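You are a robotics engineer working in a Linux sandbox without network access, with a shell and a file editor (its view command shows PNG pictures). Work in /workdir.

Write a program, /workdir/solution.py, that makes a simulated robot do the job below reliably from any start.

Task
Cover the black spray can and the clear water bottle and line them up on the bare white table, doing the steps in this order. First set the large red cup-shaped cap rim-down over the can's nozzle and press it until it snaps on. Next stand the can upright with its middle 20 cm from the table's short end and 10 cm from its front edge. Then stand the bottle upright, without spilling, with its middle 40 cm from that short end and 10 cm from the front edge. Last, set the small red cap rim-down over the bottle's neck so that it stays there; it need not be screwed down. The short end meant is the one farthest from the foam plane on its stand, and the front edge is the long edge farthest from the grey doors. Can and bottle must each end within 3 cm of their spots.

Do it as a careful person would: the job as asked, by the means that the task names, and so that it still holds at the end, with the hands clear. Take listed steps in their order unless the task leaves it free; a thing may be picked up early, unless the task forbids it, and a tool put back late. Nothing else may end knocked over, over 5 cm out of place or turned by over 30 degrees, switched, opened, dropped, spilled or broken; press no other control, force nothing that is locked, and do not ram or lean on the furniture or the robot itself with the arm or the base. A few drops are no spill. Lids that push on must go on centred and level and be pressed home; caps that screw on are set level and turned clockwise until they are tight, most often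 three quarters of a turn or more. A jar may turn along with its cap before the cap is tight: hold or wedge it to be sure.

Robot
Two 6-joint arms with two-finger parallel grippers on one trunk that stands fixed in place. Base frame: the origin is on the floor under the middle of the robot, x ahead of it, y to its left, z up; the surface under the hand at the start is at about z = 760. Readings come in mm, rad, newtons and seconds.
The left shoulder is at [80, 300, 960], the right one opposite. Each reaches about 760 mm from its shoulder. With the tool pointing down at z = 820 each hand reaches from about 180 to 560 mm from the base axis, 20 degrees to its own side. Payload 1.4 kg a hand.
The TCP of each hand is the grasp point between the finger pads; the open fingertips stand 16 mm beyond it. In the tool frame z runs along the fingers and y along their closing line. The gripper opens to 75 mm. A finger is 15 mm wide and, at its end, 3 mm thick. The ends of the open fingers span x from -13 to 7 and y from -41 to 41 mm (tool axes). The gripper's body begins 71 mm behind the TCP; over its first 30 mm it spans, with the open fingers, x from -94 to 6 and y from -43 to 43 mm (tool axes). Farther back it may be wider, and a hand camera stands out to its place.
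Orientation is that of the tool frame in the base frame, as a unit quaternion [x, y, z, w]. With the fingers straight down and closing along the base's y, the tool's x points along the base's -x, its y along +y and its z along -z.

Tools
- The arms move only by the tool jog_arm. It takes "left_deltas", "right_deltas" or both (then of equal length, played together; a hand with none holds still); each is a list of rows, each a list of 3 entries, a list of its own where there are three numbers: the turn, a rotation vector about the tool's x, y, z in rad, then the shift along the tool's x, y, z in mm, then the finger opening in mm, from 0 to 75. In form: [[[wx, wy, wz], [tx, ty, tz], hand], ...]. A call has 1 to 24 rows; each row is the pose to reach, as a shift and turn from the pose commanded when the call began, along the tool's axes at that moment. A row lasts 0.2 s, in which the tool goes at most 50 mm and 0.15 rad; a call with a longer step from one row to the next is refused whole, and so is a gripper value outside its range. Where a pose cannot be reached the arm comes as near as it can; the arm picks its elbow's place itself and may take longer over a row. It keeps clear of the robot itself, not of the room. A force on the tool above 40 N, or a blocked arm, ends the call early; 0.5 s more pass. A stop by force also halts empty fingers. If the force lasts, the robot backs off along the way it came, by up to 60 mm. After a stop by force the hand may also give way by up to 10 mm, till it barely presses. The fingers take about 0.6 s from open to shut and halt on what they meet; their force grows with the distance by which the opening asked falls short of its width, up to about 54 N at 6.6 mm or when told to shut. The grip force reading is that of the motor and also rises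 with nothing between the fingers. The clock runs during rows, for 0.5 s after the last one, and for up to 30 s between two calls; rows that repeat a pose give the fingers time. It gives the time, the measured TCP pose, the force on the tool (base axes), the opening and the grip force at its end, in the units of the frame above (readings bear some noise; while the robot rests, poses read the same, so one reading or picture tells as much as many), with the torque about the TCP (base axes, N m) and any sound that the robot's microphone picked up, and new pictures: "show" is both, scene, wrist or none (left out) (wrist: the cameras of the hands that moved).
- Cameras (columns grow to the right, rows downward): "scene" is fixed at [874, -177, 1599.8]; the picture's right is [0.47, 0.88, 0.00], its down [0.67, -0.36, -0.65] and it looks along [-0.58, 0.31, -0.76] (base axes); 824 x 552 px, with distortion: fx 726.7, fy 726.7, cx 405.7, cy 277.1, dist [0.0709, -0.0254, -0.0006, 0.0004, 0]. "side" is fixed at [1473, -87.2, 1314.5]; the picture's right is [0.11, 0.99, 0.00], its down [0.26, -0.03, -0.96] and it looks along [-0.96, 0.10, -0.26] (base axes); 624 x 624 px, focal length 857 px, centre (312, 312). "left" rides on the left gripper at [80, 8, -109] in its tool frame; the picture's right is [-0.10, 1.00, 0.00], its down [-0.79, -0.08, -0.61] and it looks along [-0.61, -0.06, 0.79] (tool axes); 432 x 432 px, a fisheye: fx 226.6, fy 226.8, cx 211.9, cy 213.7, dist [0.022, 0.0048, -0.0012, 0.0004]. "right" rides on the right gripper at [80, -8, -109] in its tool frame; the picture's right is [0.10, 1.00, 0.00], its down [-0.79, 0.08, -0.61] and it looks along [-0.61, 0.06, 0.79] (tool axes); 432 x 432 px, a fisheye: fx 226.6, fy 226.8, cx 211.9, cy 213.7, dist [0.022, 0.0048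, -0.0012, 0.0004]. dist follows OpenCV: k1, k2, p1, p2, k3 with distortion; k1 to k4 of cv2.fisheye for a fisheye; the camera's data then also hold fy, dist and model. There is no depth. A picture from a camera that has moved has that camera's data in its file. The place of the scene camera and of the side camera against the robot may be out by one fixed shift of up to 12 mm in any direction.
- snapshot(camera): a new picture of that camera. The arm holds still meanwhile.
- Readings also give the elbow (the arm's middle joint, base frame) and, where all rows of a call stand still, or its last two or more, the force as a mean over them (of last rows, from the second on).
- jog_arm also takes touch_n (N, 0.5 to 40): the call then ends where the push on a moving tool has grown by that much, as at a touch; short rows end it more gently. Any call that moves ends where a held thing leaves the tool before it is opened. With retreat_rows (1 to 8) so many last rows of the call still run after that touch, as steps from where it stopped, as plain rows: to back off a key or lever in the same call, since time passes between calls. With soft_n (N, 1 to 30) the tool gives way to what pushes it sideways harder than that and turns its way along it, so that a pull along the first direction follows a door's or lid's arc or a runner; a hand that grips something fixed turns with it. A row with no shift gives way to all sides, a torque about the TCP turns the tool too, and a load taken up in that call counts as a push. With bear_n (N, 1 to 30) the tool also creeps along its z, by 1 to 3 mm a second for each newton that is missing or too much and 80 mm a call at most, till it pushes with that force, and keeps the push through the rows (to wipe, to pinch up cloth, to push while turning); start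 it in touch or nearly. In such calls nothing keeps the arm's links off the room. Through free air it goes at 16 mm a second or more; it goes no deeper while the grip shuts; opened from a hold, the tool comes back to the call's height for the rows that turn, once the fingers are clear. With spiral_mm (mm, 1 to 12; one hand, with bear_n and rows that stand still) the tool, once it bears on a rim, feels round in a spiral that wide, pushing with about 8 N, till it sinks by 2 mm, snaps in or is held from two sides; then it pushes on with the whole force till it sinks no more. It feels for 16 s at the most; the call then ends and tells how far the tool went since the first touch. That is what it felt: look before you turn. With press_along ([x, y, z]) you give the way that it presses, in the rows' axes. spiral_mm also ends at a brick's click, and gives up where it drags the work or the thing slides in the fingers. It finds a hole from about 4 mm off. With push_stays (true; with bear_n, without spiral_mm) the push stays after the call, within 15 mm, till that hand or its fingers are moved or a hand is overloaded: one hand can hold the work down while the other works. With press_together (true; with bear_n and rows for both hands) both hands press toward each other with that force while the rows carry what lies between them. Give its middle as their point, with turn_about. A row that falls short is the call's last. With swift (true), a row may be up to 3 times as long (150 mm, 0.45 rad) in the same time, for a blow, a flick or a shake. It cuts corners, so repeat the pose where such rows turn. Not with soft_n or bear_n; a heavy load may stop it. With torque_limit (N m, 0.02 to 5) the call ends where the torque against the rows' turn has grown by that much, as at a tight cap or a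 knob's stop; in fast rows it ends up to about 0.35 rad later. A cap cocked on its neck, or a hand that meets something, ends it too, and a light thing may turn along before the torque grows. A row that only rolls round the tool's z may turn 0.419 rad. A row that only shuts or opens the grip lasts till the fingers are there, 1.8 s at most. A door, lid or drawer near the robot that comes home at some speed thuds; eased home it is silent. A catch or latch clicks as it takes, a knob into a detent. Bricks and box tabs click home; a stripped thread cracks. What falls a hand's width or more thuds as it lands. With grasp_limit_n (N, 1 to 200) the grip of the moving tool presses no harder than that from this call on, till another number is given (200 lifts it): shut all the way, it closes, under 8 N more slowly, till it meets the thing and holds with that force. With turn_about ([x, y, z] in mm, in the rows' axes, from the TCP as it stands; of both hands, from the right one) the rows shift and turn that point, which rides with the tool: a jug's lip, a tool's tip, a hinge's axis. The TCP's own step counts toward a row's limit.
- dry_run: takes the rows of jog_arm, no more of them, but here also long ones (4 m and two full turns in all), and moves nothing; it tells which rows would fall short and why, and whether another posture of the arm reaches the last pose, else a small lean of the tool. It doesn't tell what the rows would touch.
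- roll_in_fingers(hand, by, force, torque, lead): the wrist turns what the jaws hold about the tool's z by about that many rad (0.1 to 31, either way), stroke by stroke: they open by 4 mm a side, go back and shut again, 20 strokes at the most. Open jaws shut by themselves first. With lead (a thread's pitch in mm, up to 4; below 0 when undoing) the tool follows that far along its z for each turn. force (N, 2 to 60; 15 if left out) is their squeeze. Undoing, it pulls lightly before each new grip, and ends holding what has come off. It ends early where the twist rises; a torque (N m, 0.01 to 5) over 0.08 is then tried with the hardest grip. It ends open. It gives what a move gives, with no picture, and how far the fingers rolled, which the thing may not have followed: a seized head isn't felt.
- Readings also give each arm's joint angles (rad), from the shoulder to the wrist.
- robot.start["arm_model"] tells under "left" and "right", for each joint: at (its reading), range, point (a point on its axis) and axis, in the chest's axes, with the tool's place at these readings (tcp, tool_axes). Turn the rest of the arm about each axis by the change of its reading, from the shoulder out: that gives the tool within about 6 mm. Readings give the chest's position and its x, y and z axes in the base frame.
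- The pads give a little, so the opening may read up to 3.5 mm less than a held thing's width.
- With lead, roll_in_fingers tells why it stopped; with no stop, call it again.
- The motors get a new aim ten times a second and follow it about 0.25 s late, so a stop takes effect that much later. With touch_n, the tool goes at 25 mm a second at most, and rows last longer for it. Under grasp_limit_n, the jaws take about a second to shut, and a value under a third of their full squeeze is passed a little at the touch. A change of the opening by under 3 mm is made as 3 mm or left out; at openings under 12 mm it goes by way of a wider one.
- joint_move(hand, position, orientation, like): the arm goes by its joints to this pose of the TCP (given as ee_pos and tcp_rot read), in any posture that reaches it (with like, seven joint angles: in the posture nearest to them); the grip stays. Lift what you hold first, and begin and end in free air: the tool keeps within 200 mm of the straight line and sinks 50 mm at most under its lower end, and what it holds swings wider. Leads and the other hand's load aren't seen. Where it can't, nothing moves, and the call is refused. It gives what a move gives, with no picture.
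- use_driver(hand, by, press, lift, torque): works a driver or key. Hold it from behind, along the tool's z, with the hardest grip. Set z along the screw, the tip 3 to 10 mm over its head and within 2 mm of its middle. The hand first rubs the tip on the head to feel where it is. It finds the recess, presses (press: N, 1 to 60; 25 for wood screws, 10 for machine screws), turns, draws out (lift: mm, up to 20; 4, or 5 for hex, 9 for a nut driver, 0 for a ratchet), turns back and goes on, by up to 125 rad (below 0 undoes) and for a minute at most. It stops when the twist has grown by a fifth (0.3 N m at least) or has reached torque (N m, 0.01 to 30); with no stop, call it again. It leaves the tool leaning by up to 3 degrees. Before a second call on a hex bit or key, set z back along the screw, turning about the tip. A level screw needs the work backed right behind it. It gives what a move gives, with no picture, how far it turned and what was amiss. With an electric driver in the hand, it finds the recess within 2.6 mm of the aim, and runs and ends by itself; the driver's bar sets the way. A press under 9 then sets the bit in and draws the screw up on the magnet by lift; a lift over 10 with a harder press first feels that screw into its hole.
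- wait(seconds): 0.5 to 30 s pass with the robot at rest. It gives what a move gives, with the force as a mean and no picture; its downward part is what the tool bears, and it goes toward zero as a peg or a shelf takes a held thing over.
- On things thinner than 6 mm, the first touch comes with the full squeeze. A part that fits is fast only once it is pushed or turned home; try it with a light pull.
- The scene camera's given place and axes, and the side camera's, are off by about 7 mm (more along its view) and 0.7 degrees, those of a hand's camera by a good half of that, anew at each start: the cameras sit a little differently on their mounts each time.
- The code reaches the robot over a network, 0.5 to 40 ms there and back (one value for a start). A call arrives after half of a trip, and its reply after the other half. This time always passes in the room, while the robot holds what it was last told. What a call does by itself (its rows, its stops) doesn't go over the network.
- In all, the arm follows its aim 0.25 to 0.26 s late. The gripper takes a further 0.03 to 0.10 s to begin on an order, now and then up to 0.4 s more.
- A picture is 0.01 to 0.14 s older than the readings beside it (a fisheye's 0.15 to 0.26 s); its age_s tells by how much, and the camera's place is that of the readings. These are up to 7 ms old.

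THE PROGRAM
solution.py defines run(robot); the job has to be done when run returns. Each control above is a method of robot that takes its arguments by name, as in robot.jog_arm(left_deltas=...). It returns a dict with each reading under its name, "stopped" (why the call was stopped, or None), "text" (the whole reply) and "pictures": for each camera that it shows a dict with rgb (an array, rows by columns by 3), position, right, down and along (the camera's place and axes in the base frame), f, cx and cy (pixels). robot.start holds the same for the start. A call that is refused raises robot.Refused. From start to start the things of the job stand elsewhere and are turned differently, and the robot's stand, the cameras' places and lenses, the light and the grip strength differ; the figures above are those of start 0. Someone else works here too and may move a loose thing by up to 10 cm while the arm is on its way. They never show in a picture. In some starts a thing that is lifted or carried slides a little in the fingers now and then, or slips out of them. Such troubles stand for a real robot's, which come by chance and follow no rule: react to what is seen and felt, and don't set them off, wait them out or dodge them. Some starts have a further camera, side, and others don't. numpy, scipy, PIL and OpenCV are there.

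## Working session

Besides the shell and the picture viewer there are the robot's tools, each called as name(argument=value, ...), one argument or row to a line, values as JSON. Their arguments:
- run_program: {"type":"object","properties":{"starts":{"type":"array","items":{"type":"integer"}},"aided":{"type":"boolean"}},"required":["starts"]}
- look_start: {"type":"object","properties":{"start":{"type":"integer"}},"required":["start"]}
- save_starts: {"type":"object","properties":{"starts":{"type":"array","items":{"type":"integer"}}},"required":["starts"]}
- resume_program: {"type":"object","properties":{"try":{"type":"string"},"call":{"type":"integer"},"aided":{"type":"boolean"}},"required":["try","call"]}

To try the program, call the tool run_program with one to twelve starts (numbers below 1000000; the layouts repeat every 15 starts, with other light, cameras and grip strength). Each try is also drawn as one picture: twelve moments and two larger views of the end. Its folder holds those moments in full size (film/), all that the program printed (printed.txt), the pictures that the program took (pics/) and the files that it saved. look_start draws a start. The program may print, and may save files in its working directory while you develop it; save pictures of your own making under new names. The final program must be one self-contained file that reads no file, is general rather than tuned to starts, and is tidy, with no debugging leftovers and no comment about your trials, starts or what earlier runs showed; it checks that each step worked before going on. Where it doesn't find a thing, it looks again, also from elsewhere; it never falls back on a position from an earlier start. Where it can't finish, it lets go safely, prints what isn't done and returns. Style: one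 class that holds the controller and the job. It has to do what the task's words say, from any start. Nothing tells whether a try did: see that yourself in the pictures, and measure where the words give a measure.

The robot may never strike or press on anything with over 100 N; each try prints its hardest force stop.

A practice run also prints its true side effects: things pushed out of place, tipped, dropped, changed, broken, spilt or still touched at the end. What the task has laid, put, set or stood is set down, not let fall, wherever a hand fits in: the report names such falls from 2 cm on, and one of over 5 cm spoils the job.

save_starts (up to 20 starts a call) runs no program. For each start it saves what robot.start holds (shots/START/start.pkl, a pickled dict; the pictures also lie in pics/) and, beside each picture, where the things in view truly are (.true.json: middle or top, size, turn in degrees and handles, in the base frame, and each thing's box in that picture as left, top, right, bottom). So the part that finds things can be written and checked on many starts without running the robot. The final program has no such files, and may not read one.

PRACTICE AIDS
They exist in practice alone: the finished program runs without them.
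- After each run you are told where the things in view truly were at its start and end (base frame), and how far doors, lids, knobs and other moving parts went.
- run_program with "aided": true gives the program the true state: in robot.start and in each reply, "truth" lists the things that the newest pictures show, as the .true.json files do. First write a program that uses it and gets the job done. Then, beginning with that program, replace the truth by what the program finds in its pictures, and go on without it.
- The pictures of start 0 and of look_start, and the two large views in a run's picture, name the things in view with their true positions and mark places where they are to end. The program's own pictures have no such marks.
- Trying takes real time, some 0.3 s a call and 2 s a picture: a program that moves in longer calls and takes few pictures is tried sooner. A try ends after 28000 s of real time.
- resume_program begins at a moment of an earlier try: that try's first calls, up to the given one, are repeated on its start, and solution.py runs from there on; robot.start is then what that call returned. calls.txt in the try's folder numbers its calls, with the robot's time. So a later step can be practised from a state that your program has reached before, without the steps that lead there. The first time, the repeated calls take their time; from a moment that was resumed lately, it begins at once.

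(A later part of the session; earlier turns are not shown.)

```bash
cd /workdir; ls runs/027_start960008/film; python - <<'E'
import cv2
im=cv2.imread('runs/027_start960008/film.png'); c=im[730:930,120:480]
cv2.imwrite('v/a.png',cv2.resize(c,None,fx=4,fy=4,interpolation=cv2.INTER_CUBIC))
E
grep -n joint_move runs/027_start960008/calls.txt runs/027_start195006/calls.txt
```

```text
00_0s.png
01_57s.png
02_99s.png
03_176s.png
04_209s.png
05_258s.png
06_281s.png
07_318s.png
08_326s.png
09_332s.png
10_338s.png
11_370s.png
runs/027_start960008/calls.txt:1:1 3.6 s joint_move
runs/027_start960008/calls.txt:2:2 4.3 s joint_move
runs/027_start960008/calls.txt:244:244 253.0 s joint_move
runs/027_start195006/calls.txt:1:1 3.7 s joint_move
runs/027_start195006/calls.txt:2:2 4.4 s joint_move
runs/027_start195006/calls.txt:139:139 131.5 s joint_move
```

View /workdir/v/a.png

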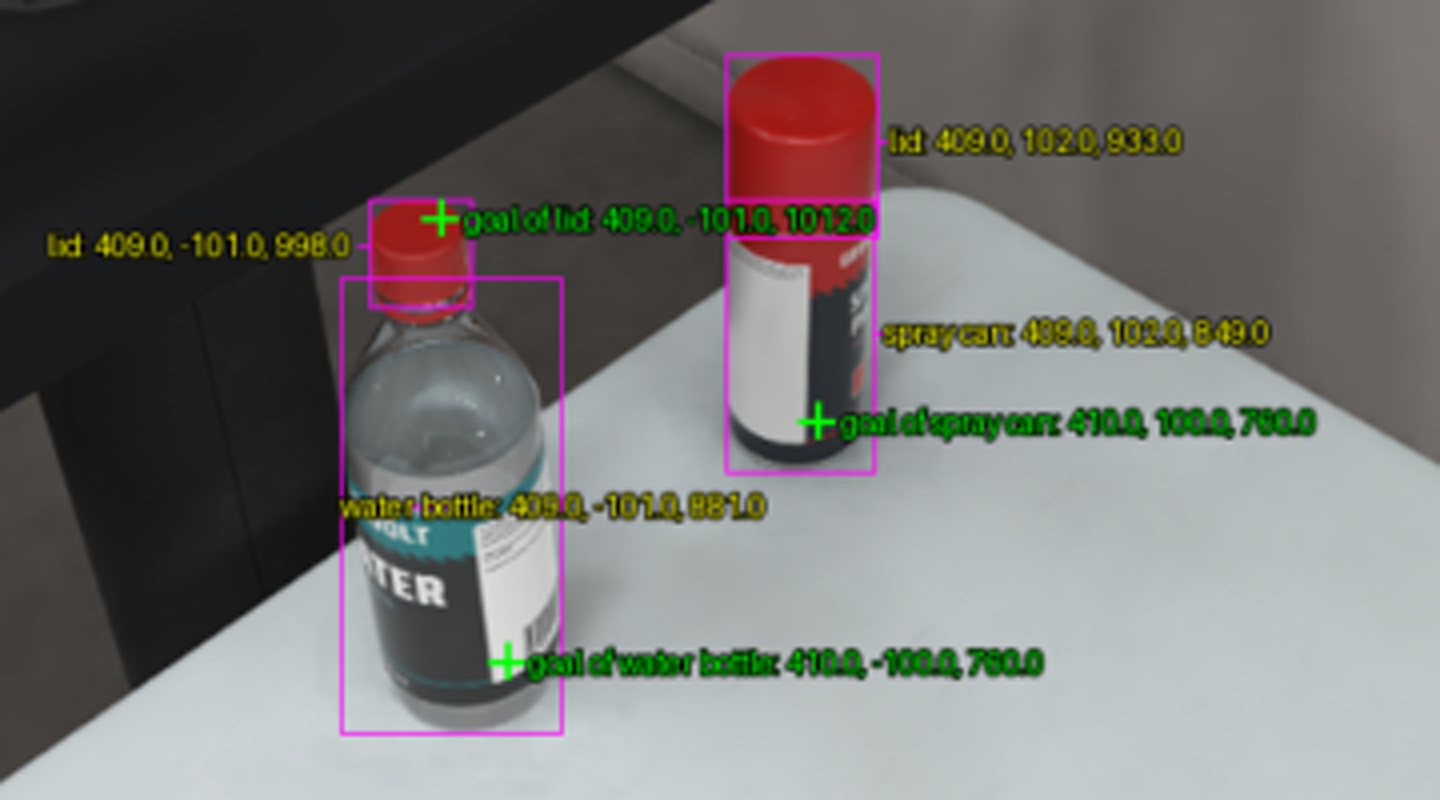

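run_program(
  starts=[285009,705010,375011,92417,518236,77743,649981,381574,807329,264892,973158,436705],
)

```text
start 285009: the program ran to its end; ended at 218 s after 246 calls; force stops 0; side effects: none; picture: runs/028_start285009/film.png
truly, at the start (base frame, mm): spray can middle [440.0, -88.0, 849.0], turned 2.0 degrees; work table top [825.0, -613.0, 760.0], turned -90.0 degrees; water bottle middle [572.0, -221.0, 881.0], turned -44.0 degrees; lid middle [420.0, -312.0, 771.0], turned -90.0 degrees; glue spreader middle [560.0, -322.0, 762.0], turned -94.0 degrees; lid middle [460.0, 78.0, 786.0], turned -90.0 degrees; tablet wake button middle [539.0, -634.0, 830.0], slid to -0.0 (shut 0.0, open 2.0); tablet leg middle [636.0, -589.0, 806.0], turned to -0.1 degrees (shut -45.0, open 0.0); tablet middle [636.0, -628.0, 826.0], turned 0.0 degrees
truly, at the end (base frame, mm): spray can middle [361.0, 99.0, 849.0], turned 26.0 degrees; work table top [825.0, -613.0, 760.0], turned -90.0 degrees; water bottle middle [360.0, -100.0, 881.0], turned -18.0 degrees; lid middle [360.0, -100.0, 998.0], turned -53.0 degrees; lid middle [361.0, 99.0, 933.0], turned -80.0 degrees; glue spreader middle [560.0, -322.0, 762.0], turned -94.0 degrees
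truly, parts that move: tablet wake button slides from 0 (shut) to 2 (open) mm: -0 at the start, -0 to -0 on the way, -0 at the end; tablet leg turns from -45 (shut) to 0 (open) degrees: -0.1 at the start, -0.1 to -0.1 on the way, -0.1 at the end
Done.

start 705010: the program ran to its end; ended at 310 s after 319 calls; force stops 0; side effects: none; picture: runs/028_start705010/film.png
truly, at the start (base frame, mm): spray can middle [662.0, 57.0, 849.0], turned 104.0 degrees; work table top [875.0, -613.0, 760.0], turned -90.0 degrees; water bottle middle [637.0, -40.0, 881.0], turned -91.0 degrees; lid middle [633.0, -240.0, 771.0], turned -90.0 degrees; lid middle [673.0, 150.0, 786.0], turned -90.0 degrees; glue spreader middle [773.0, -250.0, 762.0], turned -94.0 degrees; tablet leg middle [686.0, -589.0, 806.0], turned to -0.1 degrees (shut -45.0, open 0.0); tablet middle [686.0, -628.0, 826.0], turned 0.0 degrees
truly, at the end (base frame, mm): spray can middle [411.0, 100.0, 849.0], turned 111.0 degrees; work table top [875.0, -613.0, 760.0], turned -90.0 degrees; water bottle middle [412.0, -102.0, 881.0], turned -86.0 degrees; lid middle [412.0, -102.0, 998.0], turned -67.0 degrees; lid middle [411.0, 100.0, 933.0], turned -122.0 degrees
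truly, parts that move: tablet leg turns from -45 (shut) to 0 (open) degrees: -0.1 at the start, -0.1 to -0.1 on the way, -0.1 at the end; tablet wake button slides from 0 (shut) to 2 (open) mm: -0 at the start, -0 to -0 on the way, -0 at the end
Done.

start 375011: the program ran to its end; ended at 389 s after 388 calls; force stops 0; side effects: none; picture: runs/028_start375011/film.png
truly, at the start (base frame, mm): spray can middle [373.0, 253.0, 849.0], turned -96.0 degrees; water bottle middle [493.0, 75.0, 881.0], turned 165.0 degrees; lid middle [420.0, -80.0, 771.0], turned -90.0 degrees; lid middle [460.0, 310.0, 786.0], turned -90.0 degrees; glue spreader middle [560.0, -90.0, 762.0], turned -94.0 degrees; tablet wake button middle [539.0, -584.0, 830.0], slid to -0.0 (shut 0.0, open 2.0); tablet leg middle [636.0, -539.0, 806.0], turned to -0.1 degrees (shut -45.0, open 0.0); tablet middle [636.0, -578.0, 826.0], turned 0.0 degrees
truly, at the end (base frame, mm): spray can middle [359.0, 153.0, 849.0], turned -88.0 degrees; work table top [825.0, -563.0, 760.0], turned -90.0 degrees; water bottle middle [360.0, -51.0, 881.0], turned 164.0 degrees; lid middle [360.0, -51.0, 998.0], turned -83.0 degrees; lid middle [359.0, 153.0, 933.0], turned -118.0 degrees; glue spreader middle [560.0, -90.0, 762.0], turned -94.0 degrees
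truly, parts that move: tablet wake button slides from 0 (shut) to 2 (open) mm: -0 at the start, -0 to -0 on the way, -0 at the end; tablet leg turns from -45 (shut) to 0 (open) degrees: -0.1 at the start, -0.1 to -0.1 on the way, -0.1 at the end
Starting this step again: left arm: stopped in row 6 (left hand): the held thing left the tool; the commanded pose is now the measured one
Done.

start 92417: the program ran to its end; ended at 215 s after 241 calls; force stops 0; side effects: none; picture: runs/028_start92417/film.png
truly, at the start (base frame, mm): spray can middle [558.0, 204.0, 849.0], turned 106.0 degrees; work table top [925.0, -563.0, 760.0], turned -90.0 degrees; water bottle middle [405.0, -93.0, 881.0], turned -138.0 degrees; lid middle [383.0, -190.0, 771.0], turned -90.0 degrees; lid middle [423.0, 200.0, 786.0], turned -90.0 degrees; glue spreader middle [523.0, -200.0, 762.0], turned -94.0 degrees; tablet leg middle [736.0, -539.0, 806.0], turned to -0.1 degrees (shut -45.0, open 0.0); tablet middle [736.0, -578.0, 826.0], turned 0.0 degrees
truly, at the end (base frame, mm): spray can middle [460.0, 150.0, 849.0], turned 96.0 degrees; work table top [925.0, -563.0, 760.0], turned -90.0 degrees; water bottle middle [459.0, -50.0, 881.0], turned -137.0 degrees; lid middle [459.0, -50.0, 998.0], turned -91.0 degrees; lid middle [460.0, 150.0, 933.0], turned -111.0 degrees; glue spreader middle [523.0, -200.0, 762.0], turned -94.0 degrees
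truly, parts that move: tablet leg turns from -45 (shut) to 0 (open) degrees: -0.1 at the start, -0.1 to -0.1 on the way, -0.1 at the end
Done.

start 518236: the program ran to its end; ended at 282 s after 306 calls; force stops 0; side effects: none; picture: runs/028_start518236/film.png
truly, at the start (base frame, mm): spray can middle [518.0, -170.0, 849.0], turned 10.0 degrees; water bottle middle [658.0, -241.0, 881.0], turned -101.0 degrees; lid middle [470.0, -368.0, 771.0], turned -90.0 degrees; glue spreader middle [610.0, -378.0, 762.0], turned -94.0 degrees; lid middle [510.0, 22.0, 786.0], turned -90.0 degrees; tablet leg middle [686.0, -539.0, 806.0], turned to -0.1 degrees (shut -45.0, open 0.0); tablet middle [686.0, -578.0, 826.0], turned 0.0 degrees
truly, at the end (base frame, mm): spray can middle [409.0, 147.0, 849.0], turned 46.0 degrees; work table top [875.0, -563.0, 760.0], turned -90.0 degrees; water bottle middle [409.0, -51.0, 881.0], turned -71.0 degrees; lid middle [409.0, -51.0, 998.0], turned -45.0 degrees; lid middle [409.0, 147.0, 933.0], turned -72.0 degrees
truly, parts that move: tablet leg turns from -45 (shut) to 0 (open) degrees: -0.1 at the start, -0.1 to -0.1 on the way, -0.1 at the end; tablet wake button slides from 0 (shut) to 2 (open) mm: -0 at the start, -0 to -0 on the way, -0 at the end
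Done.

start 77743: the program ran to its end; ended at 266 s after 298 calls; force stops 0; side effects: none; picture: runs/028_start77743/film.png
truly, at the start (base frame, mm): spray can middle [450.0, -113.0, 849.0], turned -177.0 degrees; water bottle middle [596.0, -126.0, 881.0], turned -116.0 degrees; lid middle [470.0, -365.0, 771.0], turned -90.0 degrees; glue spreader middle [610.0, -375.0, 762.0], turned -94.0 degrees; lid middle [510.0, 25.0, 786.0], turned -90.0 degrees; tablet leg middle [686.0, -539.0, 806.0], turned to -0.1 degrees (shut -45.0, open 0.0); tablet middle [686.0, -578.0, 826.0], turned 0.0 degrees
truly, at the end (base frame, mm): spray can middle [409.0, 151.0, 849.0], turned -153.0 degrees; work table top [875.0, -563.0, 760.0], turned -90.0 degrees; water bottle middle [410.0, -51.0, 881.0], turned -99.0 degrees; lid middle [410.0, -51.0, 998.0], turned -44.0 degrees; lid middle [409.0, 151.0, 933.0], turned -59.0 degrees
truly, parts that move: tablet leg turns from -45 (shut) to 0 (open) degrees: -0.1 at the start, -0.1 to -0.1 on the way, -0.1 at the end
Done.

start 649981: the program ran to its end; ended at 254 s after 265 calls; force stops 0; side effects: none; picture: runs/028_start649981/film.png
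truly, at the start (base frame, mm): spray can middle [518.0, -170.0, 849.0], turned 10.0 degrees; water bottle middle [658.0, -241.0, 881.0], turned -101.0 degrees; lid middle [470.0, -368.0, 771.0], turned -90.0 degrees; glue spreader middle [610.0, -378.0, 762.0], turned -94.0 degrees; lid middle [510.0, 22.0, 786.0], turned -90.0 degrees; tablet leg middle [686.0, -539.0, 806.0], turned to -0.1 degrees (shut -45.0, open 0.0); tablet middle [686.0, -578.0, 826.0], turned 0.0 degrees
truly, at the end (base frame, mm): spray can middle [409.0, 147.0, 849.0], turned 47.0 degrees; work table top [875.0, -563.0, 760.0], turned -90.0 degrees; water bottle middle [411.0, -49.0, 881.0], turned -71.0 degrees; lid middle [411.0, -50.0, 998.0], turned -45.0 degrees; lid middle [409.0, 147.0, 933.0], turned -72.0 degrees
truly, parts that move: tablet leg turns from -45 (shut) to 0 (open) degrees: -0.1 at the start, -0.1 to -0.1 on the way, -0.1 at the end; tablet wake button slides from 0 (shut) to 2 (open) mm: -0 at the start, -0 to -0 on the way, -0 at the end
Done.

start 381574: the program ran to its end; ended at 301 s after 308 calls; force stops 0; side effects: none; picture: runs/028_start381574/film.png
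truly, at the start (base frame, mm): spray can middle [650.0, 66.0, 849.0], turned -85.0 degrees; work table top [825.0, -563.0, 760.0], turned -90.0 degrees; water bottle middle [710.0, -66.0, 881.0], turned 129.0 degrees; lid middle [596.0, -190.0, 771.0], turned -90.0 degrees; lid middle [636.0, 200.0, 786.0], turned -90.0 degrees; tablet wake button middle [539.0, -584.0, 830.0], slid to -0.0 (shut 0.0, open 2.0); tablet leg middle [636.0, -539.0, 806.0], turned to -0.1 degrees (shut -45.0, open 0.0); tablet middle [636.0, -578.0, 826.0], turned 0.0 degrees; glue spreader middle [736.0, -200.0, 762.0], turned -94.0 degrees
truly, at the end (base frame, mm): spray can middle [360.0, 151.0, 849.0], turned -104.0 degrees; work table top [825.0, -563.0, 760.0], turned -90.0 degrees; water bottle middle [358.0, -51.0, 881.0], turned 164.0 degrees; lid middle [358.0, -51.0, 998.0], turned -62.0 degrees; lid middle [360.0, 151.0, 933.0], turned -106.0 degrees
truly, parts that move: tablet wake button slides from 0 (shut) to 2 (open) mm: -0 at the start, -0 to -0 on the way, -0 at the end; tablet leg turns from -45 (shut) to 0 (open) degrees: -0.1 at the start, -0.1 to -0.1 on the way, -0.1 at the end
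Done.

start 807329: the program ran to its end; ended at 236 s after 260 calls; force stops 0; side effects: none; picture: runs/028_start807329/film.png
truly, at the start (base frame, mm): spray can middle [455.0, -46.0, 849.0], turned 7.0 degrees; work table top [875.0, -613.0, 760.0], turned -90.0 degrees; water bottle middle [462.0, -224.0, 881.0], turned 93.0 degrees; lid middle [382.0, -240.0, 771.0], turned -90.0 degrees; lid middle [422.0, 150.0, 786.0], turned -90.0 degrees; glue spreader middle [522.0, -250.0, 762.0], turned -94.0 degrees
truly, at the end (base frame, mm): spray can middle [411.0, 101.0, 849.0], turned 19.0 degrees; work table top [875.0, -613.0, 760.0], turned -90.0 degrees; water bottle middle [406.0, -103.0, 881.0], turned 111.0 degrees; lid middle [406.0, -103.0, 998.0], turned -71.0 degrees; lid middle [411.0, 101.0, 933.0], turned -97.0 degrees; glue spreader middle [522.0, -250.0, 762.0], turned -94.0 degrees
truly, parts that move: tablet wake button slides from 0 (shut) to 2 (open) mm: -0 at the start, -0 to -0 on the way, -0 at the end
Done.

start 264892: the program ran to its end; ended at 259 s after 284 calls; force stops 0; side effects: none; picture: runs/028_start264892/film.png
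truly, at the start (base frame, mm): spray can middle [630.0, 148.0, 849.0], turned -40.0 degrees; work table top [825.0, -613.0, 760.0], turned -90.0 degrees; water bottle middle [439.0, -111.0, 881.0], turned -79.0 degrees; lid middle [420.0, -202.0, 771.0], turned -90.0 degrees; lid middle [460.0, 188.0, 786.0], turned -90.0 degrees; glue spreader middle [560.0, -212.0, 762.0], turned -94.0 degrees; tablet leg middle [636.0, -589.0, 806.0], turned to -0.1 degrees (shut -45.0, open 0.0); tablet middle [636.0, -628.0, 826.0], turned 0.0 degrees
truly, at the end (base frame, mm): spray can middle [359.0, 103.0, 849.0], turned -73.0 degrees; work table top [825.0, -613.0, 760.0], turned -90.0 degrees; water bottle middle [358.0, -100.0, 881.0], turned -72.0 degrees; lid middle [358.0, -100.0, 998.0], turned -86.0 degrees; lid middle [359.0, 103.0, 933.0], turned -108.0 degrees; glue spreader middle [560.0, -212.0, 762.0], turned -94.0 degrees
truly, parts that move: tablet leg turns from -45 (shut) to 0 (open) degrees: -0.1 at the start, -0.1 to -0.1 on the way, -0.1 at the end
Done.

start 973158: the program ran to its end; ended at 274 s after 289 calls; force stops 0; side effects: none; picture: runs/028_start973158/film.png
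truly, at the start (base frame, mm): spray can middle [556.0, 62.0, 849.0], turned 106.0 degrees; work table top [725.0, -613.0, 760.0], turned -90.0 degrees; water bottle middle [615.0, -159.0, 881.0], turned 52.0 degrees; lid middle [397.0, -240.0, 771.0], turned -90.0 degrees; lid middle [437.0, 150.0, 786.0], turned -90.0 degrees; glue spreader middle [537.0, -250.0, 762.0], turned -94.0 degrees; tablet leg middle [536.0, -589.0, 806.0], turned to -0.1 degrees (shut -45.0, open 0.0); tablet middle [536.0, -628.0, 826.0], turned 0.0 degrees
truly, at the end (base frame, mm): spray can middle [258.0, 104.0, 849.0], turned 72.0 degrees; work table top [725.0, -613.0, 760.0], turned -90.0 degrees; water bottle middle [260.0, -102.0, 881.0], turned 99.0 degrees; lid middle [260.0, -102.0, 998.0], turned -69.0 degrees; lid middle [258.0, 104.0, 933.0], turned -113.0 degrees; glue spreader middle [537.0, -250.0, 762.0], turned -94.0 degrees
truly, parts that move: tablet leg turns from -45 (shut) to 0 (open) degrees: -0.1 at the start, -0.1 to -0.1 on the way, -0.1 at the end; tablet wake button slides from 0 (shut) to 2 (open) mm: -0 at the start, -0 to -0 on the way, -0 at the end
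Done.

start 436705: the program ran to its end; ended at 308 s after 323 calls; force stops 0; side effects: none; picture: runs/028_start436705/film.png
truly, at the start (base frame, mm): spray can middle [662.0, 57.0, 849.0], turned 104.0 degrees; work table top [875.0, -613.0, 760.0], turned -90.0 degrees; water bottle middle [637.0, -40.0, 881.0], turned -91.0 degrees; lid middle [633.0, -240.0, 771.0], turned -90.0 degrees; lid middle [673.0, 150.0, 786.0], turned -90.0 degrees; glue spreader middle [773.0, -250.0, 762.0], turned -94.0 degrees; tablet leg middle [686.0, -589.0, 806.0], turned to -0.1 degrees (shut -45.0, open 0.0); tablet middle [686.0, -628.0, 826.0], turned 0.0 degrees
truly, at the end (base frame, mm): spray can middle [408.0, 101.0, 849.0], turned 126.0 degrees; work table top [875.0, -613.0, 760.0], turned -90.0 degrees; water bottle middle [408.0, -101.0, 881.0], turned -86.0 degrees; lid middle [408.0, -101.0, 998.0], turned -68.0 degrees; lid middle [408.0, 101.0, 933.0], turned -136.0 degrees
truly, parts that move: tablet leg turns from -45 (shut) to 0 (open) degrees: -0.1 at the start, -0.1 to -0.1 on the way, -0.1 at the end; tablet wake button slides from 0 (shut) to 2 (open) mm: -0 at the start, -0 to -0 on the way, -0 at the end
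Done.
```

View /workdir/runs/027_start195006/film.png

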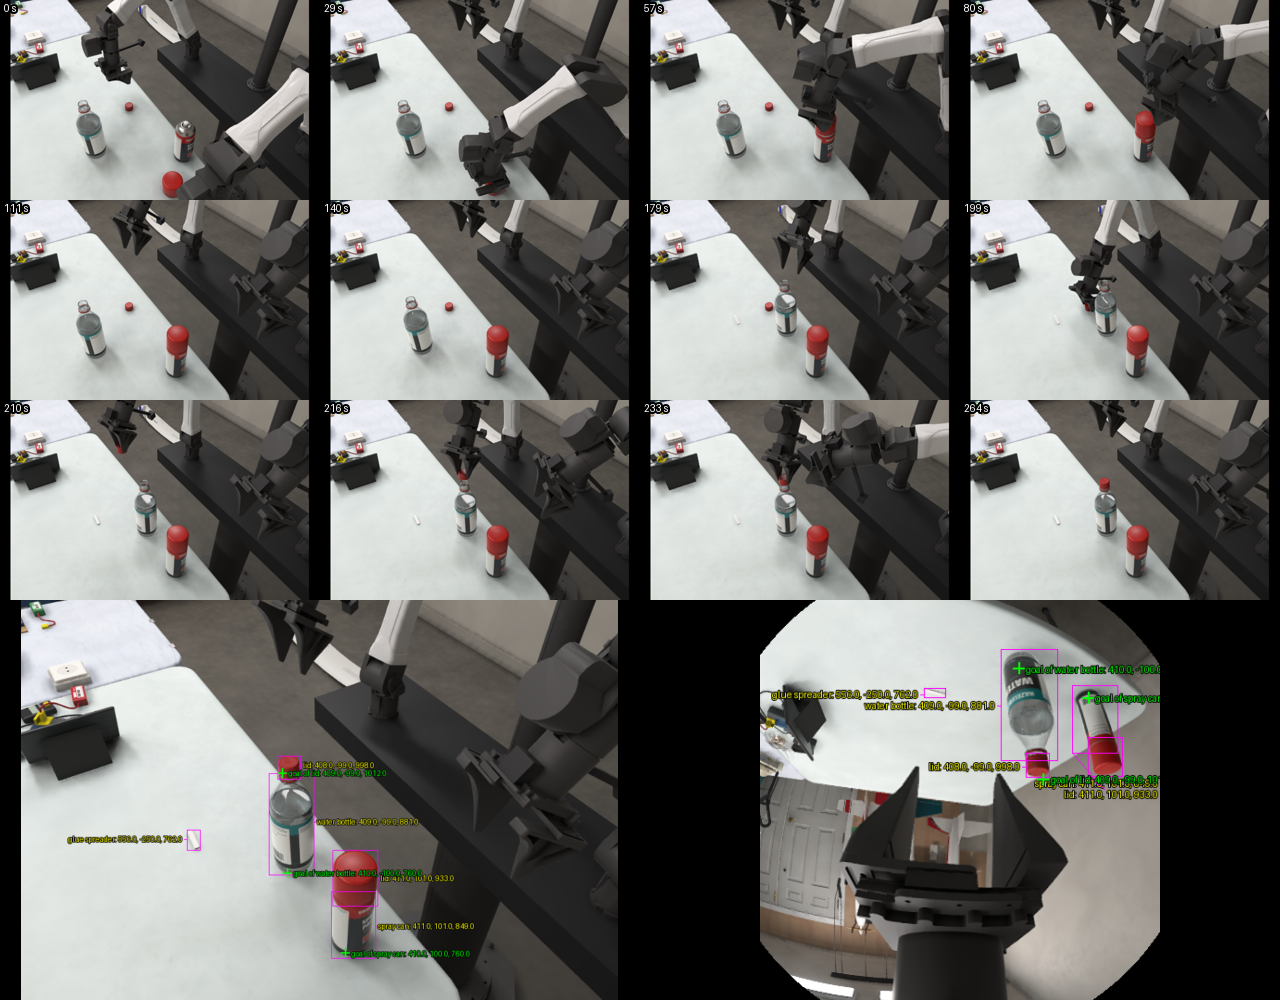

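View /workdir/runs/028_start375011/film.png

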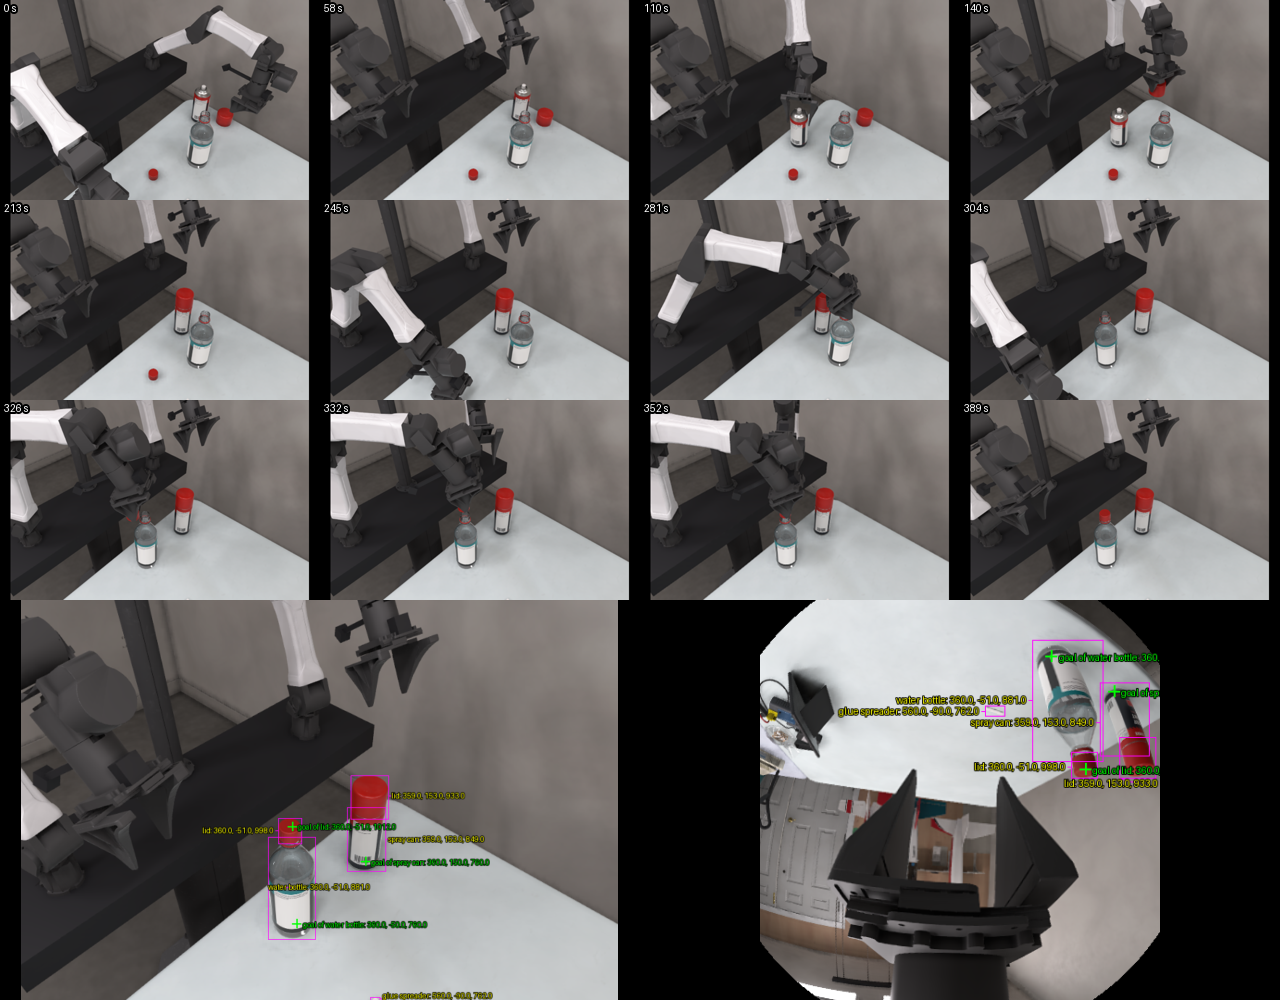

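```bash
cd /workdir; grep -n joint_move runs/028_start375011/calls.txt; cmp solution.py final.py && cmp solution.py runs/028_start375011/solution.py && echo same; grep -niE "trial|start [0-9]|earlier run|debug|TODO|pickle|open\(" solution.py; cat runs/02[78]_*/printed.txt | sort | uniq -c
```

```text
1:1 3.0 s joint_move
2:2 3.8 s joint_move
25:25 37.1 s joint_move
same
403:    trials = np.array(list(product(*steps))) @ directions[:2]
404:    pixels = model.pixels + np.einsum("nij,tj->tni", motion, trials)
405:    scores = np.zeros(len(trials))
411:    best = np.argmax(scores - 0.01 * (trials ** 2).sum(1))
412:    return scores[best], root @ trials[best]
     24 Done.
      1 Starting this step again: left arm: stopped in row 6 (left hand): the held thing left the tool; the commanded pose is now the measured one
      1 Starting this step again: right arm: stopped in row 6 (right hand): the held thing left the tool; the commanded pose is now the measured one
      1 Starting this step again: right arm: stopped in row 7 (right hand): the held thing left the tool; the commanded pose is now the measured one
```

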